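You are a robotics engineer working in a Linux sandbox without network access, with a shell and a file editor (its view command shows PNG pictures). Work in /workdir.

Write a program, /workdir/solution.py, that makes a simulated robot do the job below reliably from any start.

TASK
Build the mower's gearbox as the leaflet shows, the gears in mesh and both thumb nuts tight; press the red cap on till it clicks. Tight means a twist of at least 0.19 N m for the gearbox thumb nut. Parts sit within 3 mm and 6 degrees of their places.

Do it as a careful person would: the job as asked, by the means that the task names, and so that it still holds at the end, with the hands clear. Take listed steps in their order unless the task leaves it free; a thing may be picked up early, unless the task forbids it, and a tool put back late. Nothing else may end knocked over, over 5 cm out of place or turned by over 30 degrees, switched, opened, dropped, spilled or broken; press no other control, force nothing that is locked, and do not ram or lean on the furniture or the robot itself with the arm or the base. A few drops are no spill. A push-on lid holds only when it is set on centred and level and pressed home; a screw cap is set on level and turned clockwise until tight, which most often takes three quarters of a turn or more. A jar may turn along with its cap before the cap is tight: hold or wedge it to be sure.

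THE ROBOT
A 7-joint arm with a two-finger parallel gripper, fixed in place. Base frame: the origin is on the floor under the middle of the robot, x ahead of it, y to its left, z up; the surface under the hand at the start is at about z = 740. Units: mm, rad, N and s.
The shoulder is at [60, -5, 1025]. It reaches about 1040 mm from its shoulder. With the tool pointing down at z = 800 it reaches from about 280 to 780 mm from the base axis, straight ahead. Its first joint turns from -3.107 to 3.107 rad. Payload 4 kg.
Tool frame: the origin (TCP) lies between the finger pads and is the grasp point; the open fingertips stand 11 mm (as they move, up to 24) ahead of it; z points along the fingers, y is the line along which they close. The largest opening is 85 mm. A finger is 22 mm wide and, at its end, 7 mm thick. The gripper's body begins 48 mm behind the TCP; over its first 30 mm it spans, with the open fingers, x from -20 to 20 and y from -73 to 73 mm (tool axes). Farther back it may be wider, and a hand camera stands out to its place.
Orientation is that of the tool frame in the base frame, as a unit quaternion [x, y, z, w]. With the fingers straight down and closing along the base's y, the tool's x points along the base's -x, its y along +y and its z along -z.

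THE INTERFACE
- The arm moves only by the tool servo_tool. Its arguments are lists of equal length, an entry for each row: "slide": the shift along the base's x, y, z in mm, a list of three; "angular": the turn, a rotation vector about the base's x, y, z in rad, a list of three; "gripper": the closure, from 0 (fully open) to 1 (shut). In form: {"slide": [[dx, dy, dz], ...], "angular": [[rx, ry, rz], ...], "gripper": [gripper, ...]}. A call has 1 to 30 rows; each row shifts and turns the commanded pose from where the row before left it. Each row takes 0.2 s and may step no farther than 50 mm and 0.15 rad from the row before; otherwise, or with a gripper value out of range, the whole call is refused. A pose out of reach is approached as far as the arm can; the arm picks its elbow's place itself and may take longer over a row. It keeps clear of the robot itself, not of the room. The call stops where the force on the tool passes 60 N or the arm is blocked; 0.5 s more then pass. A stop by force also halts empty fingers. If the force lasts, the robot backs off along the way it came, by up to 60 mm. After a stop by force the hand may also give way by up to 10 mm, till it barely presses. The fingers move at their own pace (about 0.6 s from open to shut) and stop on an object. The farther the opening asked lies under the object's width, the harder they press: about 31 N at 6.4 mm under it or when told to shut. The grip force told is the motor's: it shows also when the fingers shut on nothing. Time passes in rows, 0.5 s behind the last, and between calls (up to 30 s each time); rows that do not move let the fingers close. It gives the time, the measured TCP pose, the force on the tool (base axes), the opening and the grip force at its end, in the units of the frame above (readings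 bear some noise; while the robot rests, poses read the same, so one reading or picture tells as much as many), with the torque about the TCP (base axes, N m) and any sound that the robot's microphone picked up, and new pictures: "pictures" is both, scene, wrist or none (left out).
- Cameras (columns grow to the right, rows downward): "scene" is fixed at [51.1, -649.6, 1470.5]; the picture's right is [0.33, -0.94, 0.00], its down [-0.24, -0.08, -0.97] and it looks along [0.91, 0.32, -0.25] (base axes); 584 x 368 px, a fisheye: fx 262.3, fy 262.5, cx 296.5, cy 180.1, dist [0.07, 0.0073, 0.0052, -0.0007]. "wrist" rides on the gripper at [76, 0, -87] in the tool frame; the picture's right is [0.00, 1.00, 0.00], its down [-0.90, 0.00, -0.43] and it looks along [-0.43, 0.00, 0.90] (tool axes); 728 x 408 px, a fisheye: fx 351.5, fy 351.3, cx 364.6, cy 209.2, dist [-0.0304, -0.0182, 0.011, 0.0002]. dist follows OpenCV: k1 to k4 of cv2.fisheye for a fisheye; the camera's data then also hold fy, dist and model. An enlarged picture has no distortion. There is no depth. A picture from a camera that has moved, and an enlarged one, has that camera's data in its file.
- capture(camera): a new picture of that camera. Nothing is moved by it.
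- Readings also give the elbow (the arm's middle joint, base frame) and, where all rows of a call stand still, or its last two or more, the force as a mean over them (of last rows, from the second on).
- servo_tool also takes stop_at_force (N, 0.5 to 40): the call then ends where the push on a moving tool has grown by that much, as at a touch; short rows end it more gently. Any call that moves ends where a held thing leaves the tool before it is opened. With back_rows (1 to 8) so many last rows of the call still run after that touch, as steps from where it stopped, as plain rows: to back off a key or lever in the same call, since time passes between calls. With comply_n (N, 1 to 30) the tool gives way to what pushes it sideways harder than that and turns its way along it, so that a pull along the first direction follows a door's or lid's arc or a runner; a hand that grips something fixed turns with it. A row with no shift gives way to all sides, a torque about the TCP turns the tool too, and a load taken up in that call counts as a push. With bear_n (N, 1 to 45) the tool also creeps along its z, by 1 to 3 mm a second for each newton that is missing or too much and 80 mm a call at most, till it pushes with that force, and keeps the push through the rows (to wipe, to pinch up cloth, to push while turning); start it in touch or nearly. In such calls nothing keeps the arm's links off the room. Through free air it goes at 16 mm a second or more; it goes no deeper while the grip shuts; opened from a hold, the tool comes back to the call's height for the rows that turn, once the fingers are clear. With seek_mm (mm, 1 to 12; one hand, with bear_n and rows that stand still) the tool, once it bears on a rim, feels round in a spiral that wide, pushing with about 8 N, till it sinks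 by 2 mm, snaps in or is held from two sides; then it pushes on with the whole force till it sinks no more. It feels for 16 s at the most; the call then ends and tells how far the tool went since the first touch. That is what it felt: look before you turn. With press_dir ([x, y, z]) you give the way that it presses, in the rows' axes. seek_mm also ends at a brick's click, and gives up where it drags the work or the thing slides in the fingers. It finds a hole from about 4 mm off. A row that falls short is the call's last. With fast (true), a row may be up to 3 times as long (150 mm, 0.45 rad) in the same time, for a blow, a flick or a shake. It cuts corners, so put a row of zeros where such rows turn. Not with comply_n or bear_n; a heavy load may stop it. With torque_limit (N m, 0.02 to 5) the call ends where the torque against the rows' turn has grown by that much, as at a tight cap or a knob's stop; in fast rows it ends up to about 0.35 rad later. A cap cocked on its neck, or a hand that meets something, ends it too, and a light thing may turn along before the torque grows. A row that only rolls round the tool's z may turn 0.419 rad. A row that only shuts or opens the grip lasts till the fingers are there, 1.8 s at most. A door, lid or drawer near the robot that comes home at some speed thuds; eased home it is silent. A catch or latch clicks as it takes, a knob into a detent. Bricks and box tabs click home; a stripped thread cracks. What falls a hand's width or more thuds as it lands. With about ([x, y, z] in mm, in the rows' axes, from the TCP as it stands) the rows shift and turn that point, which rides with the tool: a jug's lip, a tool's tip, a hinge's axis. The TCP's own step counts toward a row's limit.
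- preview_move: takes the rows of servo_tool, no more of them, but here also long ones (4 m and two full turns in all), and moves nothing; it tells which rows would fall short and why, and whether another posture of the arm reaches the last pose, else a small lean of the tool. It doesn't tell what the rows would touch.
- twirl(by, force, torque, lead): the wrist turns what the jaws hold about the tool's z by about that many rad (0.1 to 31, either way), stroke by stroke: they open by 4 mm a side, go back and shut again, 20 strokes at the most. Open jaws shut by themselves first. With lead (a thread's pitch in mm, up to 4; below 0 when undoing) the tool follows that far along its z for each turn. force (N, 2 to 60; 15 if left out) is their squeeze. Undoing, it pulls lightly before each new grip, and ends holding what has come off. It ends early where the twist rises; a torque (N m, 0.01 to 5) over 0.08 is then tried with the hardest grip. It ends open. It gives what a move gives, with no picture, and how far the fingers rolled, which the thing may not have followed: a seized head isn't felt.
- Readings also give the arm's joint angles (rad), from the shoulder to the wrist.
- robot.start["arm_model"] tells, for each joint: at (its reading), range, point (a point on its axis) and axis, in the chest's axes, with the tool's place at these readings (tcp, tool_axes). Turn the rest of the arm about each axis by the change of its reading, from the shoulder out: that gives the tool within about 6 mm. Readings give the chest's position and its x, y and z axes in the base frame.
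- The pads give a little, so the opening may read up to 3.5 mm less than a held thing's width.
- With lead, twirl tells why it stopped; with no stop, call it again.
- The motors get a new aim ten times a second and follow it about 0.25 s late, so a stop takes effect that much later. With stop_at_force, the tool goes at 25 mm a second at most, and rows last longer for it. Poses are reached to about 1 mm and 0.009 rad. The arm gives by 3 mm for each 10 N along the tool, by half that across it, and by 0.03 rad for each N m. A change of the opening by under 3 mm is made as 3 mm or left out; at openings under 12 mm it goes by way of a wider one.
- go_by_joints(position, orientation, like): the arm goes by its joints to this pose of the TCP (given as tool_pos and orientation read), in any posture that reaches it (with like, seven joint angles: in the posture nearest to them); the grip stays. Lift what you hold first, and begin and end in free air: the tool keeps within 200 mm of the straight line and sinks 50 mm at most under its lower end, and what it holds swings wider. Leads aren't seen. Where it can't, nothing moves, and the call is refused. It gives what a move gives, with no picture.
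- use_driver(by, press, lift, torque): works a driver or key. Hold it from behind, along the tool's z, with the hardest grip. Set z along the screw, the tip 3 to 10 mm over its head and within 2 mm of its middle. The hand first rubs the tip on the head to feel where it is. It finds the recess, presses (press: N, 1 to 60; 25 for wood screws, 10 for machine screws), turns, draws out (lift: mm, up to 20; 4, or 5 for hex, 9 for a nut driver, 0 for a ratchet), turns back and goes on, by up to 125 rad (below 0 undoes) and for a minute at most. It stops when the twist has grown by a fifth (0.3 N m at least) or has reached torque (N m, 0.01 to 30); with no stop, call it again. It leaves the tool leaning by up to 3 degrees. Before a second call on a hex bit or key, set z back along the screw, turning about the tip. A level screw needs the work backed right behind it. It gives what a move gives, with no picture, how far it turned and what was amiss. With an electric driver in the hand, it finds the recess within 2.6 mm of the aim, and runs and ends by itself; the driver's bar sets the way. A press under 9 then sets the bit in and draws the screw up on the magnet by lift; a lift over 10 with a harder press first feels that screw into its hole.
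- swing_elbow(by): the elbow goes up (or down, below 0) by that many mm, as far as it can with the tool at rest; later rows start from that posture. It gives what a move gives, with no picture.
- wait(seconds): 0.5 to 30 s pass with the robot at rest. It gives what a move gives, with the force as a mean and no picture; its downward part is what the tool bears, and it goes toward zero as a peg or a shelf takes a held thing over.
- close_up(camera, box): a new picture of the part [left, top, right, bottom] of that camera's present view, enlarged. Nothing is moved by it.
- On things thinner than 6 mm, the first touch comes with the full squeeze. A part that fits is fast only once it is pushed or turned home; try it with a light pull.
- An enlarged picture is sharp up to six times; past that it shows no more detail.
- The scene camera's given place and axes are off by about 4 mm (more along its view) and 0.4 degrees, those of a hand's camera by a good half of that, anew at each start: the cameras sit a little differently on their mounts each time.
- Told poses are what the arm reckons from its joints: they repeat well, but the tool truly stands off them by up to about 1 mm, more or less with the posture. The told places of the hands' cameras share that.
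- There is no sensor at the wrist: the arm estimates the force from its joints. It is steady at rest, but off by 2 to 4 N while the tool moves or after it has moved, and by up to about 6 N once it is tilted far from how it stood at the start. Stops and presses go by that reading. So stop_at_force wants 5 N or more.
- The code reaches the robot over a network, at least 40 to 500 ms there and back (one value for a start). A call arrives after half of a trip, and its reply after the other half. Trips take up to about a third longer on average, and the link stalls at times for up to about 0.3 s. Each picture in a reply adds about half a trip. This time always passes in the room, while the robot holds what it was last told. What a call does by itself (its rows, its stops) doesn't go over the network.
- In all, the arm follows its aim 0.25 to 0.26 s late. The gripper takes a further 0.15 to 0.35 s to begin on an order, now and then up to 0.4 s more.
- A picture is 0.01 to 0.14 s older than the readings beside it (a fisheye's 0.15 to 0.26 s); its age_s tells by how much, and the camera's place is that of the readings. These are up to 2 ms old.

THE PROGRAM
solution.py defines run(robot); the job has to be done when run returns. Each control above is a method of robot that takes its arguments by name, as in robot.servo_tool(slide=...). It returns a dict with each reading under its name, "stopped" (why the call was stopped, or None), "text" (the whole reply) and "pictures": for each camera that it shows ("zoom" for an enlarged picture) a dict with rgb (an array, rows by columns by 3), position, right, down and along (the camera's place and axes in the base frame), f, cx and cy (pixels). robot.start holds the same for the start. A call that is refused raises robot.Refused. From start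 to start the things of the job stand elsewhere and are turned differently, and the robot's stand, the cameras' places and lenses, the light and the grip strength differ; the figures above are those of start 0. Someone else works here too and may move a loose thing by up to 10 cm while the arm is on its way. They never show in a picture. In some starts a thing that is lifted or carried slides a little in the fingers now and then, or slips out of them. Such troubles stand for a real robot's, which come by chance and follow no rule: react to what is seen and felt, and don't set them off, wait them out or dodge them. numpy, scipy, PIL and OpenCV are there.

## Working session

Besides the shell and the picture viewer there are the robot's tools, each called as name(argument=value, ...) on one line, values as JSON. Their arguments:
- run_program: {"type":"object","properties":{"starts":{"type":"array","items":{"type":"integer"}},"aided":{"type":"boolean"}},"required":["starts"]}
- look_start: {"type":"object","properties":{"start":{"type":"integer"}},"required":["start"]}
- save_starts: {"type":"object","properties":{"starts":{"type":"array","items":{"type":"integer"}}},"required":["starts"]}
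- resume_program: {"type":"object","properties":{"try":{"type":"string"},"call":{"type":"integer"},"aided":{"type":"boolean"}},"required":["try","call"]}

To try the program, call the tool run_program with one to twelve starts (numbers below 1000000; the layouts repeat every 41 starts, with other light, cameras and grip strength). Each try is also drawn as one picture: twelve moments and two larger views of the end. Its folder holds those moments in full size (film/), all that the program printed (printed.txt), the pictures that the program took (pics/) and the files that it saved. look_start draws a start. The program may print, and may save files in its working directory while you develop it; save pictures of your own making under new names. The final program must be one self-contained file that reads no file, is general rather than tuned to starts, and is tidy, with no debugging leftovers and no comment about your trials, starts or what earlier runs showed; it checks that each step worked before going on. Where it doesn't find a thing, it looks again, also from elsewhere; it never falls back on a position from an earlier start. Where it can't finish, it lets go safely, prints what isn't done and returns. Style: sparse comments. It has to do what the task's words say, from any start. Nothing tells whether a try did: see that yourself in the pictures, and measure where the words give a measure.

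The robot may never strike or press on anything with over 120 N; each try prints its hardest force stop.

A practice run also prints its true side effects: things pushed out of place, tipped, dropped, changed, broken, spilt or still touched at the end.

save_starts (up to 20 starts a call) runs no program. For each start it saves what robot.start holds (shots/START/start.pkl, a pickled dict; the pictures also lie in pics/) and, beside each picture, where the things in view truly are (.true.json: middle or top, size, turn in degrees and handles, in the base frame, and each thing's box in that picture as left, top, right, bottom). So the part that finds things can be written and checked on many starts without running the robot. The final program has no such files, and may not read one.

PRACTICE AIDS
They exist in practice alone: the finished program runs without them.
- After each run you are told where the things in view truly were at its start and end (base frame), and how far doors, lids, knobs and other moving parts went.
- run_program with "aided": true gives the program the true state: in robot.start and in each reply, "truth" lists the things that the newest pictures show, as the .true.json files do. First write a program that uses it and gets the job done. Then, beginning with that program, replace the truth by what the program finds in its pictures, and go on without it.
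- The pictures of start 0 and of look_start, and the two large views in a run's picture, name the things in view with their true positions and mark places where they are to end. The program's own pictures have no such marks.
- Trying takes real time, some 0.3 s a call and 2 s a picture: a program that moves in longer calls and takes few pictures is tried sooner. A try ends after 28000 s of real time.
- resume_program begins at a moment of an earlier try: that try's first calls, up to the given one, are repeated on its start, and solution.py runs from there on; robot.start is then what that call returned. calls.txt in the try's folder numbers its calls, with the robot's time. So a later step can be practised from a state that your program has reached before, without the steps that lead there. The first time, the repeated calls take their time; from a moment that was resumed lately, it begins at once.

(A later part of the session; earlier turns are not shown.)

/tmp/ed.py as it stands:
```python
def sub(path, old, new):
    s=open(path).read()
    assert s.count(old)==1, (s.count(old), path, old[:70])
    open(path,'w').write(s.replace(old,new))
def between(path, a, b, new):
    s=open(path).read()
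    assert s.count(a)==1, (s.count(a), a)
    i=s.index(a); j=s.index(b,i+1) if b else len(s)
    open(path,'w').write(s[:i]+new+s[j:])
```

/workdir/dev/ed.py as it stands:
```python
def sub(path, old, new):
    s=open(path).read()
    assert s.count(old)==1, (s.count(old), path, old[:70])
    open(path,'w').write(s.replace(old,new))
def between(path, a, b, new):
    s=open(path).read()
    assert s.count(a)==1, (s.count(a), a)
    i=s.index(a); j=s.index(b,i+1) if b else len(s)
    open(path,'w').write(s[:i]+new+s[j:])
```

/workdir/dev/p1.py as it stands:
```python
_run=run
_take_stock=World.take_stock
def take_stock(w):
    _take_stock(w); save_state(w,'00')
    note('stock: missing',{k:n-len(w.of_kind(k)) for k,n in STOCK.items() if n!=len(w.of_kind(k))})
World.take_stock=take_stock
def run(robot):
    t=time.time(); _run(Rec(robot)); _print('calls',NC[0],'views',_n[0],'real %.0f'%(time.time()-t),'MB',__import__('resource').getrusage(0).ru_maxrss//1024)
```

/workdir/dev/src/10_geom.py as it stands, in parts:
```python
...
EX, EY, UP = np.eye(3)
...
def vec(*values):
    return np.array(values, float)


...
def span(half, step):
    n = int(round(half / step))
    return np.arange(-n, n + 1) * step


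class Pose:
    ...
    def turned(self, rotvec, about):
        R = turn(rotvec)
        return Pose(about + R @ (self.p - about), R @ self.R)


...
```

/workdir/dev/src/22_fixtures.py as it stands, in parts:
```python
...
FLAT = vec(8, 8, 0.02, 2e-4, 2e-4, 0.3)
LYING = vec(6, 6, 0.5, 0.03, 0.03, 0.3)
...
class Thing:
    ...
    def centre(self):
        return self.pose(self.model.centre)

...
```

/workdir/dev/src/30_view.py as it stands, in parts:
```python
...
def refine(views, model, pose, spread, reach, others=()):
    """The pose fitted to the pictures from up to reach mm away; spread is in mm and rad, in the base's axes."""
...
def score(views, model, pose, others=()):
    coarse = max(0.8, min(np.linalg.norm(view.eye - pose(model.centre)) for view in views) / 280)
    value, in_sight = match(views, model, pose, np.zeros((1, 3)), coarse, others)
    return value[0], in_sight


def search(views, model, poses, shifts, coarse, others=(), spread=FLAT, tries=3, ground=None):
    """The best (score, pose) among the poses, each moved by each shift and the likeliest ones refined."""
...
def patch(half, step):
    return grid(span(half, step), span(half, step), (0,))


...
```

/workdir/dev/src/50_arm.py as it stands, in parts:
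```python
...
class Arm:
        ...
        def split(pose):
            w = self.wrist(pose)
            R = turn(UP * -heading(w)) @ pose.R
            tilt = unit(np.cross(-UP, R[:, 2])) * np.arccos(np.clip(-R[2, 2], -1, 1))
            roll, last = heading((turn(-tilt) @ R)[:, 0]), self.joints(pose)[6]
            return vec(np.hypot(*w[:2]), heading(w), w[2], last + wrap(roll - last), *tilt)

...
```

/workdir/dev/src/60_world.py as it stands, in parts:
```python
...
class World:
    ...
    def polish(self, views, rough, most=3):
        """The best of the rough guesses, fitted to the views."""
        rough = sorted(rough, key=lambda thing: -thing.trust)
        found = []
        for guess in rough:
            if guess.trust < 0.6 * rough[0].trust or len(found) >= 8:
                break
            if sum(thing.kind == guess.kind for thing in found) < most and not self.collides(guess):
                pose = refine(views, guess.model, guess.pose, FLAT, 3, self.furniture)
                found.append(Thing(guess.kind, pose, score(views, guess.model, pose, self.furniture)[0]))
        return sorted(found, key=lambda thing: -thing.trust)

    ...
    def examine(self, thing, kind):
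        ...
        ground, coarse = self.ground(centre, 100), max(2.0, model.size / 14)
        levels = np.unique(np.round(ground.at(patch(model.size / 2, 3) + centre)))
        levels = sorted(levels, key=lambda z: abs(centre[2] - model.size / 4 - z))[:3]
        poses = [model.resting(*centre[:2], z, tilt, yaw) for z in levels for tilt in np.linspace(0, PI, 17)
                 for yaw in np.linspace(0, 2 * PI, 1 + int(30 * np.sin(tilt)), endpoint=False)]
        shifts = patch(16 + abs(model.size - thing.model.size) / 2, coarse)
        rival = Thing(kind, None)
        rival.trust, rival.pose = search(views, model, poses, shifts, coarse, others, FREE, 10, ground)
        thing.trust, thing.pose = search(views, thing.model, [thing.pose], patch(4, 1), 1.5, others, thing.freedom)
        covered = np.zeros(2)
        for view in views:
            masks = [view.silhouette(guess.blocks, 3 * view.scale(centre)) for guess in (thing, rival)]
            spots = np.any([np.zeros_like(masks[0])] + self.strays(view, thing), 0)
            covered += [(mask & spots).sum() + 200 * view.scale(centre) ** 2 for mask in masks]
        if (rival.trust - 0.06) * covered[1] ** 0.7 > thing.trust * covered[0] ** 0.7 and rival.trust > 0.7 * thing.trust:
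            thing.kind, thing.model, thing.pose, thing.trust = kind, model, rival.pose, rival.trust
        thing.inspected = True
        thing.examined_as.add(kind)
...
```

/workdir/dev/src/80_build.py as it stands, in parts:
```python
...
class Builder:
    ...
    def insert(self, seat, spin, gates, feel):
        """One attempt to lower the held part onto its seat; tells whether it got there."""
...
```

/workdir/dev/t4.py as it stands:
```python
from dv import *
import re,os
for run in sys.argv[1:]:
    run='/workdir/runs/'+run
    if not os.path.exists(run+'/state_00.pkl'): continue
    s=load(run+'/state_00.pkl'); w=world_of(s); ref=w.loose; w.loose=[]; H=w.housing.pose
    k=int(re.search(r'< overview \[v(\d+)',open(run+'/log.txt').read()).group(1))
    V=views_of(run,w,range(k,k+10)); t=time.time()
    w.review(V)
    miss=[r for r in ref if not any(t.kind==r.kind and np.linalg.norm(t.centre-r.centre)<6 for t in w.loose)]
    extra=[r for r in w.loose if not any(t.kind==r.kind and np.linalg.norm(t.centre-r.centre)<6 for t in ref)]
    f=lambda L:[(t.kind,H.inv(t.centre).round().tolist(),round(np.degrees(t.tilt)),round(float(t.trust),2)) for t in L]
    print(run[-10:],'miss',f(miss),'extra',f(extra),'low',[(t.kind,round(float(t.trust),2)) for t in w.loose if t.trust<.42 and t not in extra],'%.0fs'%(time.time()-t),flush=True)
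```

View /workdir/dev/a.png

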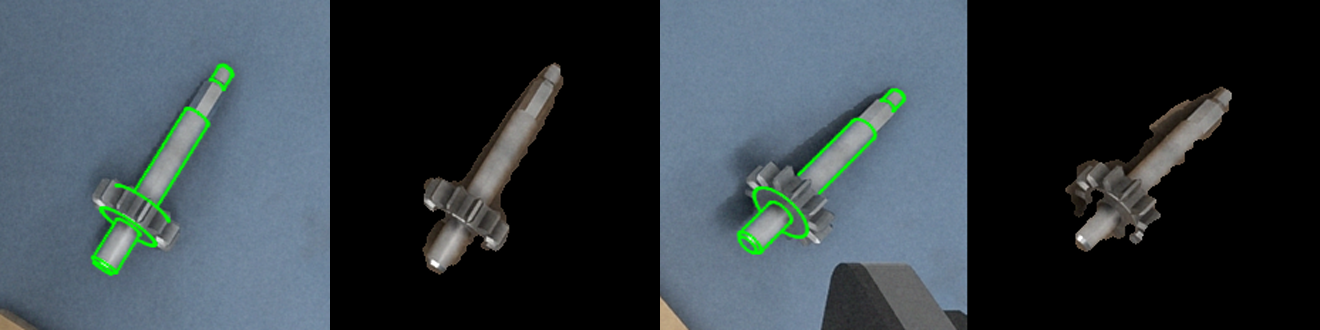

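```bash
cd /workdir && python - <<'EOF'
import sys; sys.path.insert(0,'/workdir/dev')
from ed import *
p='dev/src/60_world.py'
sub(p,'''                pose = refine(views, guess.model, guess.pose, FLAT, 3, self.furniture)
                found.append(Thing(guess.kind, pose, score(views, guess.model, pose, self.furniture)[0]))
''','''                yaws = span(0.09, 0.03) if guess.freedom is LYING else [0]
                poses = [guess.pose.turned(UP * yaw, guess.centre) for yaw in yaws]
                trust, pose = search(views, guess.model, poses, patch(5, 1), 1.6, self.furniture, FLAT, 1)
                found.append(Thing(guess.kind, pose, trust))
''')
EOF
cd dev; python t5.py; (python t4.py 020_start1 020_start2 020_start4 021_start0 > /tmp/o1 &  python t4.py 021_start5 021_start10 021_start12 021_start14 > /tmp/o2; wait); cat /tmp/o1 /tmp/o2; cd ..;  for s in 10 14 12; do dev/lg.sh 021_start$s | grep -v -E "^ (sight|phase|@)|^< (take|locate|find_at|settle|insert True|inspect|angle_of|engage <|fetch|screw|put_aside True|overview)|^> (fetch|examine|put_aside|screw|hunt|overview)|twirl|thumb nut" | cut -c1-170 | awk -v s=$s '/===== 8/{go=1} s==10&&!go{next} /=====/{h=$0;next}{if(h)print h; h=""; print}' | head -40; done
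```

```text
0.46751898953504445 [(np.float64(0.4608135203130884), np.float64(1.0)), (np.float64(0.4301388942898234), np.float64(1.0))]
  rough [('input shaft', 103, 0.31), ('input shaft', 103, 0.23), ('input shaft', 103, 0.12), ('thumb nut', 79, 0.11), ('dowel pin', 0, 0.11), ('input shaft', 103, 0.11)]
  fine [('input shaft', 0.48, np.float64(1.0)), ('input shaft', 0.46, np.float64(1.0))]
input shaft 0.47621109585060095
  rough [('input shaft', 103, 0.26), ('input shaft', 103, 0.25), ('thumb nut', 79, 0.13), ('input shaft', 103, 0.13), ('input shaft', 103, 0.11), ('input shaft', 103, 0.11)]
  fine [('input shaft', 0.48, np.float64(0.94)), ('input shaft', 0.47, np.float64(0.94))]
input shaft 0.4576467319760107
020_start1 miss [] extra [] low [('plain shaft', 0.39), ('dowel pin', 0.35)] 20s
020_start2 miss [] extra [] low [('plain shaft', 0.32), ('plain shaft', 0.34)] 16s
020_start4 miss [] extra [] low [('plain shaft', 0.35), ('plain shaft', 0.41)] 16s
021_start0 miss [] extra [('plain shaft', [312.0, 337.0, 746.0], 90, 0.19)] low [('plain shaft', 0.4)] 21s
021_start5 miss [('output shaft', [244.0, -66.0, 788.0], 0, 0.52)] extra [] low [] 16s
21_start10 miss [('plain shaft', [644.0, -61.0, 746.0], 90, 0.6), ('dowel pin', [219.0, 61.0, 762.0], 1, 0.62), ('short spacer', [593.0, -57.0, 751.0], 90, 0.45), ('input shaft', [170.0, -9.0, 764.0], 100, 0.43)] extra [('input shaft', [636.0, -59.0, 756.0], 103, 0.48)] low [] 21s
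21_start12 miss [('dowel pin', [136.0, -74.0, 762.0], 0, 0.72), ('dowel pin', [41.0, -273.0, 754.0], 0, 0.69)] extra [] low [('plain shaft', 0.37)] 13s
21_start14 miss [('plain shaft', [525.0, -176.0, 746.0], 90, 0.36)] extra [] low [('plain shaft', 0.41)] 20s
===== 14 short spacer t 1706.7
 #712 t1736 5 rows [ 0. 0. 25.] [-0. -0. -0.] g1.00 -> [ -99.7 -170. 791.5] F [1.9, 1.0, 1.4] w 0.0 30.6 | stopped in row 5: the held thing left the tool; the commanded p
! take Lost('the short spacer slipped out of the fingers')
! fetch Lost('the short spacer slipped out of the fingers')
PRINT Trouble: the short spacer slipped out of the fingers.
===== 19 red cap t 2666.5
 #973 t2718 8 rows [0. 0. 0.] [0. 0. 0.] g1.00 {'bear_n': 22, 'press_dir': [0, 0, -1]} -> [ 0.3 0.8 881.7] F [-3.4, -0.5, 22.0] w 20.2 37.8 | heard: snap
PRINT The gearbox is built.
< examine None <dowel pin [ 533.5 -159.3 752.5] tilt 36 trust 0.25> true [ 532.6 -170.9 754. ] tilt 1 z [740.0, 768.0] yaw 83 12s
< hunt [<dowel pin [ 40.6 -62.2 840. ] tilt 0 trust 0.46> <dowel pin [ -3.2 -7. 784. ] tilt 0 trust 0.38> <dowel pin [252.7 70.7 762. ] tilt 0 trust 0.35>] 8s
< examine None <dowel pin [ 27.1 -60.6 783.5] tilt 143 trust 0.06> true [ 486. -257.1 754. ] tilt 0 z [740.0, 768.0] yaw 286 16s
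< examine None <dowel pin [ -3.3 -4.1 784.1] tilt 34 trust 0.25> true [ 486. -257.1 754. ] tilt 0 z [740.0, 768.0] yaw 286 15s
< examine None <dowel pin [261.4 70.1 753.9] tilt 157 trust 0.38> true [ 532.6 -170.9 754. ] tilt 1 z [740.0, 768.0] yaw 83 15s
< hunt [<dowel pin [ -1.8 2.8 774. ] tilt 90 trust 0.24>] 44s
< examine None <dowel pin [ -2. 4.8 782. ] tilt 22 trust 0.23> true [ 486. -257.1 754. ] tilt 0 z [740.0, 768.0] yaw 286 14s
< examine None <dowel pin [ 532.8 -171.4 754.9] tilt 2 trust 0.40> true [ 532.6 -170.9 754. ] tilt 1 z [740.0, 768.0] yaw 83 9s
< examine None <input shaft [ 519.6 -184.8 754.5] tilt 103 trust 0.54> true [ 519.9 -185. 755. ] tilt 103 z [715.0, 795.0] yaw 9 13s
stock: missing {'dowel pin': 1, 'plain shaft': -1}
===== 1 bushing t 517.5
! locate Lost('the bushing is no longer where it was')
! take Lost('the bushing is no longer where it was')
! fetch Lost('the bushing is no longer where it was')
PRINT Trouble: the bushing is no longer where it was.
===== 3 dowel pin t 651.7
< examine None <dowel pin [ 532.6 -171.2 754.2] tilt 2 trust 0.55> true [ 532.6 -170.9 754. ] tilt 1 z [740.0, 768.0] yaw 83 12s
< put_aside False <dowel pin [ 532.2 -171.3 754.2] tilt 2 trust 0.60> true [ 532.6 -170.9 754. ] tilt 1 z [740.0, 768.0] yaw 83 8s
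> make_room [ 33. -672.42 754.21] <dowel pin [ 532.2 -171.3 754.2] tilt 2 trust 0.60>
> clear <input shaft [ 520. -184.9 754.6] tilt 103 trust 0.45>
< clear True <input shaft [-280. -180. 794.] tilt 0 trust 0.47> true [-279.8 -179.9 823. ] tilt 4 z [768.0, 879.0] yaw 73 31s
< make_room True <dowel pin [ 532.2 -171.3 754.2] tilt 2 trust 0.60> true [ 532.6 -170.9 754. ] tilt 0 z [740.0, 768.0] yaw 83 31s
===== 19 red cap t 2256.4
 #929 t2305 8 rows [0. 0. 0.] [0. 0. 0.] g1.00 {'bear_n': 22, 'press_dir': [0, 0, -1]} -> [ -1. 0.7 878.5] F [-2.0, 2.9, 21.8] w 19.6 29.8 | heard: snap
PRINT The gearbox is built.
< hunt [<dowel pin [135.5 -72.1 762. ] tilt 0 trust 0.56> <dowel pin [ 41.1 -271.6 754. ] tilt 0 trust 0.54> <dowel pin [ 42.1 -60.9 840. ] tilt 0 trust 0.38>] 13s
< examine None <dowel pin [136.2 -73.5 762. ] tilt 0 trust 0.72> true [135.8 -73.6 762. ] tilt 0 z [748.0, 776.0] yaw 197 20s
< examine None <dowel pin [ 41.4 -272.8 754. ] tilt 0 trust 0.69> true [ 40.8 -272.5 754. ] tilt 0 z [740.0, 768.0] yaw 52 14s
stock: missing {}
===== 2 dowel pin t 387.8
! locate Lost('the dowel pin is no longer where it was')
! take Lost('the dowel pin is no longer where it was')
! fetch Lost('the dowel pin is no longer where it was')
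PRINT Trouble: the dowel pin is no longer where it was.
===== 3 dowel pin t 471.5
< hunt [<dowel pin [136.9 -70.6 762. ] tilt 0 trust 0.31> <dowel pin [298. -16.6 754. ] tilt 0 trust 0.28> <dowel pin [122.6 -2.8 784. ] tilt 0 trust 0.26>] 2s
< examine None <dowel pin [135.9 -73.3 762. ] tilt 0 trust 0.74> true [135.8 -73.6 762. ] tilt 0 z [748.0, 776.0] yaw 197 16s
===== 14 short spacer t 1189.3
! locate Lost('the short spacer is no longer where it was')
! take Lost('the short spacer is no longer where it was')
! fetch Lost('the short spacer is no longer where it was')
PRINT Trouble: the short spacer is no longer where it was.
===== 19 red cap t 2055.1
 #753 t2107 8 rows [0. 0. 0.] [0. 0. 0.] g1.00 {'bear_n': 22, 'press_dir': [0, 0, -1]} -> [ -1.2 -0.5 882. ] F [-5.3, 1.5, 22.3] w 19.5 38.6 | heard: snap
PRINT The gearbox is built.
```

```bash
cd /workdir && python - <<'EOF'
import sys; sys.path.insert(0,'/workdir/dev')
from ed import *
p='dev/src/60_world.py'
sub(p,'''        thing.trust, thing.pose = search(views, thing.model, [thing.pose], patch(4, 1), 1.5, others, thing.freedom)
        covered''','''        if rival.tilt < 0.14:
            standing = Pose(vec(*rival.centre[:2], min(levels, key=lambda z: abs(z - rival.pose.p[2]))))
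            rival.trust, rival.pose = search(views, model, [standing], patch(2, 1), 1.5, others)
        thing.trust, thing.pose = search(views, thing.model, [thing.pose], patch(4, 1), 1.5, others, thing.freedom)
        covered''')
EOF
cat > dev/sm.sh <<'EOF'
#!/bin/bash
# sm.sh run : only the unusual events
for d in /workdir/runs/$1*; do r=$(basename $d); echo "#### $r"; /workdir/dev/lg.sh $r | grep -v -E "^ (phase|@)|^< (take|locate|find_at|settle True|insert True|inspect|angle_of|engage <|fetch|screw|put_aside True|overview|examine None <thumb)|^> (fetch|examine|put_aside|screw|hunt|overview)|twirl|heard: snap|^! |^PRINT The gear|missing \{\}" | awk '/^ sight/{s=$0; gsub(/[][]/," ",s); split(s,a," "); if (a[2]^2+a[4]^2<4 && a[6]^2<9 && a[9]>0.25) next} {print}' | cut -c1-${2:-175} | awk '/=====/{h=$0;next}{if(h)print h; h=""; print}' | head -${3:-30}; done
EOF
chmod +x dev/sm.sh; for r in 021_start0 021_start5 021_start10 021_start12 021_start14 020_start1 020_start2 020_start4; do dev/sm.sh $r 175 300| grep -E "sight|insert False|####|engage None"; done; dev/mk.sh dev/devlib.py dev/p1.py
```

```text
#### 021_start0
#### 021_start5
#### 021_start10
 sight [ 0.2 -0.1 0.1] [-0. 5.3 0. ] score 0.36 <dowel pin [ 41.6 -60.7 854.9] tilt 5 trust 0.52> true [ 41.5 -60.9 855. ] tilt 1 z [841.0, 869.0] yaw -80
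 sight [-1.1 -0.1 -1.7] [ 0. -1.2 -0. ] score 0.39 <short spacer [119.1 -1.1 855.2] tilt 1 trust 0.75> true [120.5 0.2 857. ] tilt 0 z [852.0, 862.0] yaw 117
#### 021_start12
#### 021_start14
 sight [-0. -0.6 -0.5] [-0. -5.3 -0. ] score 0.48 <dowel pin [ 39.6 -60.9 856. ] tilt 5 trust 0.71> true [ 39.8 -61.2 856. ] tilt 1 z [842.0, 870.0] yaw 150
 sight [-2.6 -0.1 6.6] [ 0. -1.6 0. ] score 0.74 <double gear [-280. -180.4 775. ] tilt 1 trust 0.62> true [-280.5 -180.6 776. ] tilt 1 z [763.0, 789.0] yaw 15
 sight [-0.3 0.1 2.7] [-0. -0.2 -0. ] score 0.73 <bronze gear [180.4 0.5 813.7] tilt 0 trust 0.85> true [179.8 1. 815. ] tilt 0 z [805.0, 824.0] yaw -18
 sight [-0.1 0. 0.4] [-0. -5.2 -0. ] score 0.51 <red cap [ 0.2 -0.2 884.9] tilt 5 trust 0.76> no truth
#### 020_start1
< insert False 10s
#### 020_start2
< insert False 7s
#### 020_start4
< insert False 9s
< insert False 11s
 sight [-0.4 -0. 0.5] [-0. -5.2 -0. ] score 0.57 <thumb nut [-199.6 -98.9 785.7] tilt 5 trust 0.69> no truth
2350 solution.py
```

run_program(starts=[3,6,7,8,9,11], aided=true)

```text
start 3: the program ran to its end; ended at 1750 s after 727 calls; force stops 0; side effects: none; picture: runs/022_start3/film.png
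truly, at the start (base frame, mm): bronze bushing middle [265.0, 641.0, 751.0], turned 79.0 degrees; plain shaft middle [634.0, 274.0, 788.0], turned -45.0 degrees; dowel pin middle [555.0, 265.0, 754.0], turned 32.0 degrees; bronze bushing middle [419.0, 679.0, 751.0], turned -179.0 degrees; plain shaft middle [665.0, 244.0, 788.0], turned -45.0 degrees; dowel pin middle [595.0, 91.0, 754.0], turned -22.0 degrees; short spacer middle [259.0, 541.0, 744.0], turned -99.0 degrees; double gear middle [398.0, 822.0, 752.0], turned 163.0 degrees; long spacer middle [99.0, 626.0, 751.0], turned 122.0 degrees; long spacer middle [191.0, 582.0, 751.0], turned 41.0 degrees; double gear middle [38.0, 718.0, 752.0], turned 168.0 degrees; short spacer middle [463.0, 729.0, 744.0], turned -23.0 degrees; input shaft middle [694.0, 324.0, 794.0], turned 116.0 degrees; output shaft middle [708.0, 41.0, 780.0], turned 152.0 degrees; bronze gear middle [503.0, 167.0, 749.0], turned -33.0 degrees; gearbox cover middle [355.0, 351.0, 752.0], turned -44.0 degrees
truly, at the end (base frame, mm): plain shaft middle [460.0, 488.0, 794.0], turned -90.0 degrees; plain shaft middle [502.0, 446.0, 794.0], turned -91.0 degrees; dowel pin middle [598.0, 436.0, 829.0], turned -22.0 degrees; output shaft middle [545.0, 403.0, 796.0], turned 124.0 degrees; gearbox cover middle [488.0, 460.0, 838.0], turned -45.0 degrees; belt pulley middle [417.0, 530.0, 845.0], turned -79.0 degrees; gearbox thumb nut middle [384.0, 564.0, 847.0], turned 105.0 degrees; gearbox thumb nut middle [592.0, 356.0, 847.0], turned -66.0 degrees; red shaft cap middle [418.0, 530.0, 862.0], turned 5.0 degrees
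The gearbox is built.
calls 727 views 147 real 770 MB 355

start 6: the program ran to its end; ended at 2980 s after 819 calls; force stops 0; side effects: none; picture: runs/022_start6/film.png
truly, at the start (base frame, mm): bronze bushing middle [331.0, 138.0, 751.0], turned 170.0 degrees; plain shaft middle [508.0, -293.0, 788.0], turned -92.0 degrees; dowel pin middle [459.0, -98.0, 762.0], turned -31.0 degrees; bronze bushing middle [383.0, 181.0, 751.0], turned 16.0 degrees; plain shaft middle [507.0, -336.0, 788.0], turned -92.0 degrees; dowel pin middle [398.0, -294.0, 754.0], turned -128.0 degrees; double gear middle [484.0, 200.0, 752.0], turned 91.0 degrees; long spacer middle [273.0, 143.0, 751.0], turned -2.0 degrees; long spacer middle [628.0, 324.0, 751.0], turned 150.0 degrees; double gear middle [345.0, 341.0, 752.0], turned 21.0 degrees; short spacer middle [319.0, 240.0, 744.0], turned 29.0 degrees; input shaft middle [390.0, -424.0, 794.0], turned -104.0 degrees; output shaft middle [568.0, -334.0, 780.0], turned 158.0 degrees; bronze gear middle [321.0, -323.0, 749.0], turned -90.0 degrees; gearbox cover middle [363.0, -96.0, 752.0], turned -89.0 degrees; belt pulley middle [642.0, -377.0, 749.0], turned -103.0 degrees
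truly, at the end (base frame, mm): bronze bushing middle [520.0, -150.0, 767.0], turned 126.0 degrees; plain shaft middle [508.0, -293.0, 788.0], turned -92.0 degrees; dowel pin middle [459.0, -98.0, 762.0], turned -31.0 degrees; bronze bushing middle [520.0, 30.0, 767.0], turned -104.0 degrees; plain shaft middle [507.0, -336.0, 788.0], turned -92.0 degrees; dowel pin middle [459.0, -10.0, 829.0], turned 142.0 degrees; double gear middle [484.0, 200.0, 752.0], turned 91.0 degrees; long spacer middle [273.0, 143.0, 751.0], turned -2.0 degrees; long spacer middle [628.0, 324.0, 751.0], turned 150.0 degrees; double gear middle [345.0, 341.0, 752.0], turned 21.0 degrees; short spacer middle [319.0, 240.0, 744.0], turned 29.0 degrees; input shaft middle [390.0, -424.0, 794.0], turned -104.0 degrees; output shaft middle [568.0, -334.0, 780.0], turned 158.0 degrees; bronze gear middle [321.0, -323.0, 749.0], turned -90.0 degrees; gearbox cover middle [363.0, -96.0, 752.0], turned -89.0 degrees; belt pulley middle [642.0, -377.0, 749.0], turned -103.0 degrees
Trouble: there is no way to take the dowel pin.
Trouble: there is no way to take the dowel pin.
Trouble: there is no way to take the dowel pin.
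Trouble: there is no way to take the dowel pin.
Trouble: there is no way to take the dowel pin.
Trouble: there is no way to take the dowel pin.
Trouble: there is no way to take the dowel pin.
Stopped: the dowel pin could not be fitted. Not fitted: dowel pin, plain shaft, plain shaft, output shaft, input shaft, short spacer, long spacer, double gear, double gear, bronze gear, long spacer, short spacer, cover, thumb nut, thumb nut, pulley, red cap.
calls 819 views 175 real 2304 MB 311

start 7: the program ran to its end; ended at 1742 s after 727 calls; force stops 0; side effects: none; picture: runs/022_start7/film.png
truly, at the start (base frame, mm): bronze bushing middle [579.0, 591.0, 751.0], turned -38.0 degrees; plain shaft middle [691.0, 99.0, 788.0], turned -43.0 degrees; dowel pin middle [652.0, -41.0, 754.0], turned -11.0 degrees; bronze bushing middle [250.0, 397.0, 751.0], turned -140.0 degrees; dowel pin middle [312.0, 117.0, 754.0], turned -147.0 degrees; short spacer middle [340.0, 483.0, 744.0], turned 99.0 degrees; double gear middle [148.0, 592.0, 752.0], turned -148.0 degrees; long spacer middle [37.0, 404.0, 751.0], turned -69.0 degrees; long spacer middle [542.0, 471.0, 751.0], turned 143.0 degrees; double gear middle [103.0, 451.0, 752.0], turned -45.0 degrees; short spacer middle [176.0, 344.0, 744.0], turned 95.0 degrees; input shaft middle [663.0, 197.0, 802.0], turned -177.0 degrees; output shaft middle [643.0, 333.0, 780.0], turned -57.0 degrees; bronze gear middle [551.0, -12.0, 749.0], turned -168.0 degrees; gearbox cover middle [363.0, 211.0, 752.0], turned -41.0 degrees; belt pulley middle [810.0, 140.0, 749.0], turned -42.0 degrees
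truly, at the end (base frame, mm): bronze bushing middle [580.0, 227.0, 767.0], turned -42.0 degrees; plain shaft middle [691.0, 99.0, 788.0], turned -43.0 degrees; dowel pin middle [438.0, 282.0, 829.0], turned -56.0 degrees; bronze bushing middle [452.0, 354.0, 767.0], turned 136.0 degrees; plain shaft middle [722.0, 69.0, 788.0], turned -43.0 degrees; dowel pin middle [485.0, 205.0, 744.0], turned -129.0 degrees; short spacer middle [340.0, 483.0, 744.0], turned 99.0 degrees; double gear middle [148.0, 592.0, 752.0], turned -148.0 degrees; long spacer middle [37.0, 404.0, 751.0], turned -69.0 degrees; long spacer middle [542.0, 471.0, 751.0], turned 143.0 degrees; double gear middle [103.0, 451.0, 752.0], turned -45.0 degrees; short spacer middle [176.0, 344.0, 744.0], turned 95.0 degrees; input shaft middle [663.0, 197.0, 802.0], turned -177.0 degrees; output shaft middle [643.0, 333.0, 780.0], turned -57.0 degrees; bronze gear middle [551.0, -12.0, 749.0], turned -168.0 degrees; gearbox cover middle [363.0, 211.0, 752.0], turned -41.0 degrees
Trouble: the dowel pin slipped out of the fingers.
Trouble: there is no way to take the dowel pin.
Trouble: there is no way to take the dowel pin.
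Trouble: there is no way to take the dowel pin.
Trouble: there is no way to take the dowel pin.
Trouble: there is no way to take the dowel pin.
Trouble: there is no way to take the dowel pin.
Stopped: the dowel pin could not be fitted. Not fitted: dowel pin, plain shaft, plain shaft, output shaft, input shaft, short spacer, long spacer, double gear, double gear, bronze gear, long spacer, short spacer, cover, thumb nut, thumb nut, pulley, red cap.
calls 727 views 170 real 964 MB 437

start 8: the program ran to its end; ended at 1311 s after 666 calls; force stops 0; side effects: none; picture: runs/022_start8/film.png
truly, at the start (base frame, mm): bronze bushing middle [610.0, 73.0, 751.0], turned 43.0 degrees; plain shaft middle [512.0, -352.0, 788.0], turned -87.0 degrees; bronze bushing middle [666.0, 381.0, 751.0], turned 71.0 degrees; plain shaft middle [514.0, -395.0, 788.0], turned -87.0 degrees; dowel pin middle [345.0, -384.0, 754.0], turned 0.0 degrees; short spacer middle [687.0, 229.0, 744.0], turned -165.0 degrees; double gear middle [411.0, 265.0, 752.0], turned -86.0 degrees; long spacer middle [283.0, 141.0, 751.0], turned -167.0 degrees; long spacer middle [316.0, 435.0, 751.0], turned -96.0 degrees; double gear middle [287.0, 291.0, 752.0], turned 75.0 degrees; short spacer middle [634.0, 162.0, 744.0], turned 138.0 degrees; input shaft middle [596.0, -403.0, 794.0], turned -144.0 degrees; output shaft middle [382.0, -459.0, 780.0], turned -47.0 degrees; bronze gear middle [335.0, -287.0, 749.0], turned 98.0 degrees; gearbox cover middle [341.0, -53.0, 752.0], turned 87.0 degrees; belt pulley middle [507.0, -274.0, 749.0], turned -85.0 degrees
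truly, at the end (base frame, mm): bronze bushing middle [520.0, 30.0, 767.0], turned -48.0 degrees; plain shaft middle [520.0, -30.0, 794.0], turned 141.0 degrees; dowel pin middle [459.0, -10.0, 829.0], turned -62.0 degrees; plain shaft middle [520.0, -90.0, 794.0], turned -176.0 degrees; dowel pin middle [581.0, -165.0, 829.0], turned -90.0 degrees; double gear middle [520.0, -30.0, 791.0], turned 178.0 degrees; long spacer middle [521.0, -30.0, 814.0], turned -155.0 degrees; double gear middle [520.0, -91.0, 804.0], turned -51.0 degrees; short spacer middle [520.0, -90.0, 820.0], turned 72.0 degrees; input shaft middle [520.0, 31.0, 810.0], turned 125.0 degrees; output shaft middle [520.0, -150.0, 796.0], turned -123.0 degrees; bronze gear middle [520.0, -150.0, 814.0], turned -4.0 degrees; gearbox cover middle [341.0, -53.0, 752.0], turned 87.0 degrees; belt pulley middle [507.0, -274.0, 749.0], turned -85.0 degrees; gearbox thumb nut middle [566.0, 161.0, 752.0], turned -135.0 degrees; gearbox thumb nut middle [526.0, 425.0, 752.0], turned 119.0 degrees
Trouble: the short spacer is no longer where it was.
Trouble: there is no way to take the cover.
Trouble: there is no way to take the cover.
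Trouble: there is no way to take the cover.
Trouble: there is no way to take the cover.
Trouble: there is no way to take the cover.
Trouble: there is no way to take the cover.
Trouble: there is no way to take the cover.
Stopped: the cover could not be fitted. Not fitted: cover, thumb nut, thumb nut, pulley, red cap.
calls 666 views 131 real 606 MB 287

start 9: the program ran to its end; ended at 1199 s after 632 calls; force stops 0; side effects: none; picture: runs/022_start9/film.png
truly, at the start (base frame, mm): bronze bushing middle [177.0, 654.0, 751.0], turned 134.0 degrees; plain shaft middle [685.0, 127.0, 788.0], turned -48.0 degrees; dowel pin middle [423.0, 12.0, 754.0], turned 19.0 degrees; bronze bushing middle [37.0, 425.0, 751.0], turned 21.0 degrees; plain shaft middle [714.0, 95.0, 788.0], turned -48.0 degrees; short spacer middle [256.0, 482.0, 744.0], turned 176.0 degrees; double gear middle [174.0, 361.0, 752.0], turned -55.0 degrees; long spacer middle [535.0, 424.0, 751.0], turned 66.0 degrees; long spacer middle [511.0, 475.0, 751.0], turned -22.0 degrees; double gear middle [76.0, 503.0, 752.0], turned -48.0 degrees; short spacer middle [340.0, 432.0, 744.0], turned -153.0 degrees; input shaft middle [666.0, -134.0, 794.0], turned 110.0 degrees; output shaft middle [885.0, 140.0, 780.0], turned -19.0 degrees; bronze gear middle [529.0, -3.0, 749.0], turned 42.0 degrees; gearbox cover middle [393.0, 193.0, 752.0], turned -42.0 degrees; belt pulley middle [700.0, 245.0, 749.0], turned -134.0 degrees
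truly, at the end (base frame, mm): bronze bushing middle [417.0, 389.0, 767.0], turned 75.0 degrees; plain shaft middle [502.0, 304.0, 794.0], turned -93.0 degrees; bronze bushing middle [544.0, 262.0, 767.0], turned 34.0 degrees; plain shaft middle [459.0, 347.0, 794.0], turned -101.0 degrees; short spacer middle [256.0, 482.0, 744.0], turned 176.0 degrees; double gear middle [174.0, 361.0, 752.0], turned -55.0 degrees; long spacer middle [535.0, 424.0, 751.0], turned 66.0 degrees; long spacer middle [511.0, 475.0, 751.0], turned -22.0 degrees; double gear middle [76.0, 503.0, 752.0], turned -48.0 degrees; short spacer middle [340.0, 432.0, 744.0], turned -153.0 degrees; input shaft middle [666.0, -134.0, 794.0], turned 110.0 degrees; output shaft middle [219.0, 700.0, 780.0], turned -19.0 degrees; bronze gear middle [529.0, -3.0, 749.0], turned 42.0 degrees; gearbox cover middle [393.0, 193.0, 752.0], turned -42.0 degrees; belt pulley middle [644.0, -35.0, 749.0], turned -129.0 degrees; gearbox thumb nut middle [366.0, 655.0, 752.0], turned 48.0 degrees
Trouble: the output shaft slipped out of the fingers.
Trouble: the output shaft slipped out of the fingers.
Trouble: there is no way to take the output shaft.
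Trouble: there is no way to take the output shaft.
Trouble: there is no way to take the output shaft.
Trouble: there is no way to take the output shaft.
Trouble: there is no way to take the output shaft.
Stopped: the output shaft could not be fitted. Not fitted: output shaft, input shaft, short spacer, long spacer, double gear, double gear, bronze gear, long spacer, short spacer, cover, thumb nut, thumb nut, pulley, red cap.
calls 632 views 155 real 709 MB 555

start 11: the program ran to its end; ended at 1129 s after 611 calls; force stops 0; side effects: none; picture: runs/022_start11/film.png
truly, at the start (base frame, mm): bronze bushing middle [144.0, 591.0, 751.0], turned -169.0 degrees; plain shaft middle [575.0, 227.0, 788.0], turned -41.0 degrees; dowel pin middle [583.0, -53.0, 754.0], turned -55.0 degrees; bronze bushing middle [451.0, 622.0, 751.0], turned -158.0 degrees; plain shaft middle [608.0, 199.0, 788.0], turned -41.0 degrees; dowel pin middle [712.0, 191.0, 754.0], turned -129.0 degrees; short spacer middle [141.0, 493.0, 744.0], turned -113.0 degrees; double gear middle [271.0, 753.0, 752.0], turned -162.0 degrees; long spacer middle [154.0, 441.0, 751.0], turned -144.0 degrees; long spacer middle [190.0, 522.0, 751.0], turned -11.0 degrees; double gear middle [35.0, 575.0, 752.0], turned 132.0 degrees; short spacer middle [306.0, 588.0, 744.0], turned -103.0 degrees; input shaft middle [727.0, 3.0, 794.0], turned -24.0 degrees; output shaft middle [636.0, 264.0, 780.0], turned -113.0 degrees; bronze gear middle [486.0, 128.0, 749.0], turned 40.0 degrees; gearbox cover middle [322.0, 313.0, 752.0], turned 138.0 degrees
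truly, at the end (base frame, mm): plain shaft middle [424.0, 453.0, 794.0], turned -85.0 degrees; dowel pin middle [563.0, 400.0, 829.0], turned -100.0 degrees; bronze bushing middle [382.0, 495.0, 767.0], turned -81.0 degrees; plain shaft middle [467.0, 411.0, 794.0], turned -85.0 degrees; dowel pin middle [367.0, 424.0, 829.0], turned -174.0 degrees; short spacer middle [467.0, 411.0, 820.0], turned -155.0 degrees; double gear middle [425.0, 453.0, 791.0], turned -86.0 degrees; long spacer middle [424.0, 453.0, 814.0], turned 171.0 degrees; double gear middle [467.0, 411.0, 804.0], turned 62.0 degrees; input shaft middle [382.0, 495.0, 810.0], turned -69.0 degrees; output shaft middle [509.0, 368.0, 796.0], turned -144.0 degrees; bronze gear middle [509.0, 368.0, 814.0], turned -27.0 degrees; gearbox cover middle [322.0, 313.0, 752.0], turned 138.0 degrees; belt pulley middle [569.0, 52.0, 749.0], turned 35.0 degrees; gearbox thumb nut middle [26.0, 705.0, 752.0], turned 75.0 degrees; gearbox thumb nut middle [451.0, 760.0, 752.0], turned 125.0 degrees
Trouble: there is no way to take the cover.
Trouble: there is no way to take the cover.
Trouble: there is no way to take the cover.
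Trouble: there is no way to take the cover.
Trouble: there is no way to take the cover.
Trouble: there is no way to take the cover.
Trouble: there is no way to take the cover.
Stopped: the cover could not be fitted. Not fitted: cover, thumb nut, thumb nut, pulley, red cap.
calls 611 views 127 real 548 MB 315
```

```bash
cd /workdir; ls dev dev/src; wc -l dev/src/*; ls runs | tail -20; cat dev/sm.sh; cat dev/lg.sh; cat dev/mk.sh; cat dev/mkres.sh
```

```text
dev:
a.png
b.png
ba.py
c.png
c1.py
c2.py
cal24.pkl
cal24b.pkl
devlib.py
dims.py
dims2.py
dv.py
e1.py
e2.py
e3.py
e4.py
ed.py
h2.py
h3.py
h4.py
h5.py
hand1.py
leaf.png
lg.sh
m_scene_0.png
m_scene_12.png
m_scene_18.png
m_scene_6.png
m_wrist_0.png
m_wrist_12.png
m_wrist_18.png
m_wrist_6.png
mk.sh
mkres.sh
mont.py
n1.py
n2.py
n3.py
n4.py
p1.py
p2.py
p3.py
p4.py
p5.py
rect.py
s1.py
s2.py
s3.py
s4.py
s5.py
scatter.png
sm.sh
src
src_v1
t1.py
t2.py
t3.py
t4.py
t5.py
tri.py
tstat.py
xlib.py

dev/src:
10_geom.py
20_shape.py
22_fixtures.py
25_hand.py
30_view.py
50_arm.py
55_motion.py
60_world.py
70_grip.py
75_hand.py
78_fetch.py
80_build.py
   169 dev/src/10_geom.py
   195 dev/src/20_shape.py
   128 dev/src/22_fixtures.py
    72 dev/src/25_hand.py
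   297 dev/src/30_view.py
   158 dev/src/50_arm.py
   109 dev/src/55_motion.py
   429 dev/src/60_world.py
   108 dev/src/70_grip.py
   126 dev/src/75_hand.py
   143 dev/src/78_fetch.py
   289 dev/src/80_build.py
  2223 total
020_start4
020_start5
021_start0
021_start10
021_start11
021_start12
021_start13
021_start14
021_start3
021_start5
021_start6
021_start7
021_start8
021_start9
022_start11
022_start3
022_start6
022_start7
022_start8
022_start9
#!/bin/bash
# sm.sh run : only the unusual events
for d in /workdir/runs/$1*; do r=$(basename $d); echo "#### $r"; /workdir/dev/lg.sh $r | grep -v -E "^ (phase|@)|^< (take|locate|find_at|settle True|insert True|inspect|angle_of|engage <|fetch|screw|put_aside True|overview|examine None <thumb)|^> (fetch|examine|put_aside|screw|hunt|overview)|twirl|heard: snap|^! |^PRINT The gear|missing \{\}" | awk '/^ sight/{s=$0; gsub(/[][]/," ",s); split(s,a," "); if (a[2]^2+a[4]^2<4 && a[6]^2<9 && a[9]>0.25) next} {print}' | cut -c1-${2:-175} | awk '/=====/{h=$0;next}{if(h)print h; h=""; print}' | head -${3:-30}; done
#!/bin/bash
# lg.sh run [all] : tidied log; without 'all' only the notes and the stopped calls
f=$(ls -d /workdir/runs/$1*|head -1)/log.txt
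s() { sed 's/ | joints allow[^|]*//; s/joints allow[^|]*//; s/; the commanded pose now lies on the row.s line, as far along as the tool got//; s/the force on the tool changed by as much as was asked/FORCE/; s/mean force: \[[^]]*\]//; s/ T \[[^]]*\]//; s/  */ /g' $f; }
if [ "$2" = all ]; then s; else s | grep -v -E '^> (take|locate|present|release|insert|settle|find_at|gather|inspect|angle_of|engage)|^< (gather|release|present)|^STATE' | awk '!/^ #/ || /twirl|bear_n|sound|click|thud|blocked|passed|left the/'; fi
#!/bin/bash
# usage: mk.sh [extra files...]  -> solution.py
cd /workdir
first=1
: > solution.py
for f in dev/src/*.py "$@"; do
  [ $first = 1 ] || echo >> solution.py
  first=0
  cat $f >> solution.py
done
python -m py_compile solution.py && wc -l solution.py
#!/bin/bash
# mkres.sh statefile script
cd /workdir
python -c "
import pickle,sys
s=pickle.load(open('$1','rb')); import base64,zlib; print('STATE=pickle.loads(zlib.decompress(base64.b64decode(%r)))'%base64.b64encode(zlib.compress(pickle.dumps(s)))); print('resume at call',s['nc'],file=sys.stderr)" > /tmp/res.py
dev/mk.sh dev/devlib.py /tmp/res.py $2
```

```bash
cd /workdir; cat dev/src/70_grip.py
```

```text
# ---------------------------------------------------------------- holding parts

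# The stretches of each part's axis that the pads may take; the first one is for fitting it.
ZONES = {"bushing": [(14.2, 22), (1, 13)], "dowel pin": [(17, 28), (9, 19)], "plain shaft": [(54, 80), (28, 52)],
         "output shaft": [(28, 48.5), (2, 20)], "input shaft": [(50, 81), (2, 20)], "short spacer": [(1, 9)],
         "long spacer": [(6, 22)], "double gear": [(11, 24)], "bronze gear": [(11, 19)],
         "thumb nut": [(20, 32), (1, 18)], "pulley": [(1, 14)], "red cap": [(2, 12)], "cover": [(8, 24)]}
REVERSIBLE = ("dowel pin", "plain shaft", "short spacer", "long spacer")
HANDLE, HANDLE_WIDTH = vec(90, 0, 0), 12.0
HOVER, RELEASE_GAP = 55.0, 3.5


class Lost(Failed):
    """A part is not where it was, or has left the fingers."""


class Hold:
    """A way to hold a part: its pose in the tool's axes, the point of it between the pads and its width there."""

    def __init__(self, pose, middle, width, cost=0.0):
        self.pose, self.middle, self.width, self.cost = pose, middle, width, cost

    @property
    def lean(self):
        return np.arccos(np.clip(-self.pose.axis[2], -1, 1))


@lru_cache(maxsize=None)
def holds(kind, zone=0):
    z0, z1 = ZONES[kind][zone]
    middle, half = UP * (z0 + z1) / 2, (z1 - z0) / 2
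    width = HANDLE_WIDTH if kind == "cover" else MODELS[kind].width_at(z0 + 0.5, z1 - 0.5)
    depths = [half - 0.5] + [depth for depth in (8, 5, 3, 1.5, 0) if depth < half - 1.5]
    leans = np.radians([0] + [side * lean for lean in (5, 10, 15, 21, 28, 35, 42, *range(50, 150, 10)) for side in (1, -1)])
    tip, ways = fingertip(width), []
    for lean, x, depth in np.vstack([grid(leans, (0, 4, -4, 7, -7), depths), grid(leans, (8.9, -8.9), (2.2,))]):
        R = turn(EY * lean) @ DOWN
        pose = Pose(vec(x, 0, tip - depth) - R @ middle, R)
        px, _, pz = pose(UP * np.arange(z0 + 0.25, z1, 0.5)[:, None]).T
        contact = 0.5 * ramp(np.minimum(11 - abs(px), tip - pz), 0, 3).sum()
        if contact > 1.8:
            ways.append(Hold(pose, middle, width, 3 / (contact + 0.1) + 0.03 * abs(x) + 0.5 * zone))
    return ways


def spins(pose, count=24, first=0.0):
    return [pose @ Pose.flat(0, 0, 0, first + 2 * PI * k / count) for k in range(count)]


class Site:
    """Rates the poses of the hand that go with a part's poses at one place."""

    def __init__(self, world, thing, poses, taking=False):
        self.arm, self.poses = world.arm, poses
        self.gaps, self.misses = ((8, 4), thing.misses) if taking else ((RELEASE_GAP,), ())
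        self.clearance = Clearance(world.obstacles(thing), poses[0].p)
        self.itself = Clearance(thing.blocks if taking else [], thing.centre, thing.model.size / 2 + 15)
        self.turns = np.array([pose.R[2] for pose in poses])
        self.best = lru_cache(maxsize=None)(self.rate)

    def tilts(self, hold):
        return np.arccos(np.clip(-self.turns @ hold.pose.R[2], -1, 1))

    def rate(self, hold):
        """(cost, pose of the part, opening) for the best of the poses."""
        best = (np.inf, None, None)
        for pose, tilt in zip(self.poses, self.tilts(hold)):
            tool = pose @ hold.pose.inv
            if tilt > 1.15 or tilt ** 2 > best[0]:
                continue
            ease = min(self.arm.ease(tool), self.arm.ease(tool.moved(UP * HOVER)))
            nearly_shut = tool(hand_points(round(hold.width + 5)))
            if ease < 0.08 or not self.itself(nearly_shut):
                continue
            cost = tilt ** 2 + 0.25 * (1 - ease) ** 2 + 0.3 * self.clearance.blocks_sight(tool(LENS), pose(hold.middle))
            cost += sum(np.linalg.norm(rotvec_of(tool.R @ R.T)) < 0.6 for R in self.misses)
            for gap in self.gaps:
                opening = min(hold.width + 2 * gap, FULL_OPENING)
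                margin = self.clearance(np.vstack([nearly_shut, tool(hand_points(round(opening)))]))
                if margin and cost + 0.9 / margin + 0.5 / gap < best[0]:
                    best = (cost + 0.9 / margin + 0.5 / gap, pose, opening)
        return best


class Plan:
    def __init__(self, cost, hold, start, opening, end):
        self.cost, self.hold, self.start, self.opening, self.end = cost, hold, start, opening, end


def plan_carry(ways, source, target):
    """The best way to take a part at one site and leave it at the other, or None."""
    best = Plan(np.inf, None, None, None, None)
    bounds = [hold.cost + source.tilts(hold).min() ** 2 + target.tilts(hold).min() ** 2 for hold in ways]
    for k in np.argsort(bounds):
        if bounds[k] + 0.35 > best.cost:
            break
        taking, start, opening = source.best(ways[k])
        if bounds[k] + taking < np.inf:
            leaving, end, _ = target.best(ways[k])
            if ways[k].cost + taking + leaving < best.cost:
                best = Plan(ways[k].cost + taking + leaving, ways[k], start, opening, end)
    return best if best.hold else None


def cheapest(plans):
    """The cheapest plan; earlier ones win when it is close."""
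    return min(((plan.cost + 0.05 * k, k, plan) for k, plan in enumerate(plans) if plan), default=(None,))[-1]
```

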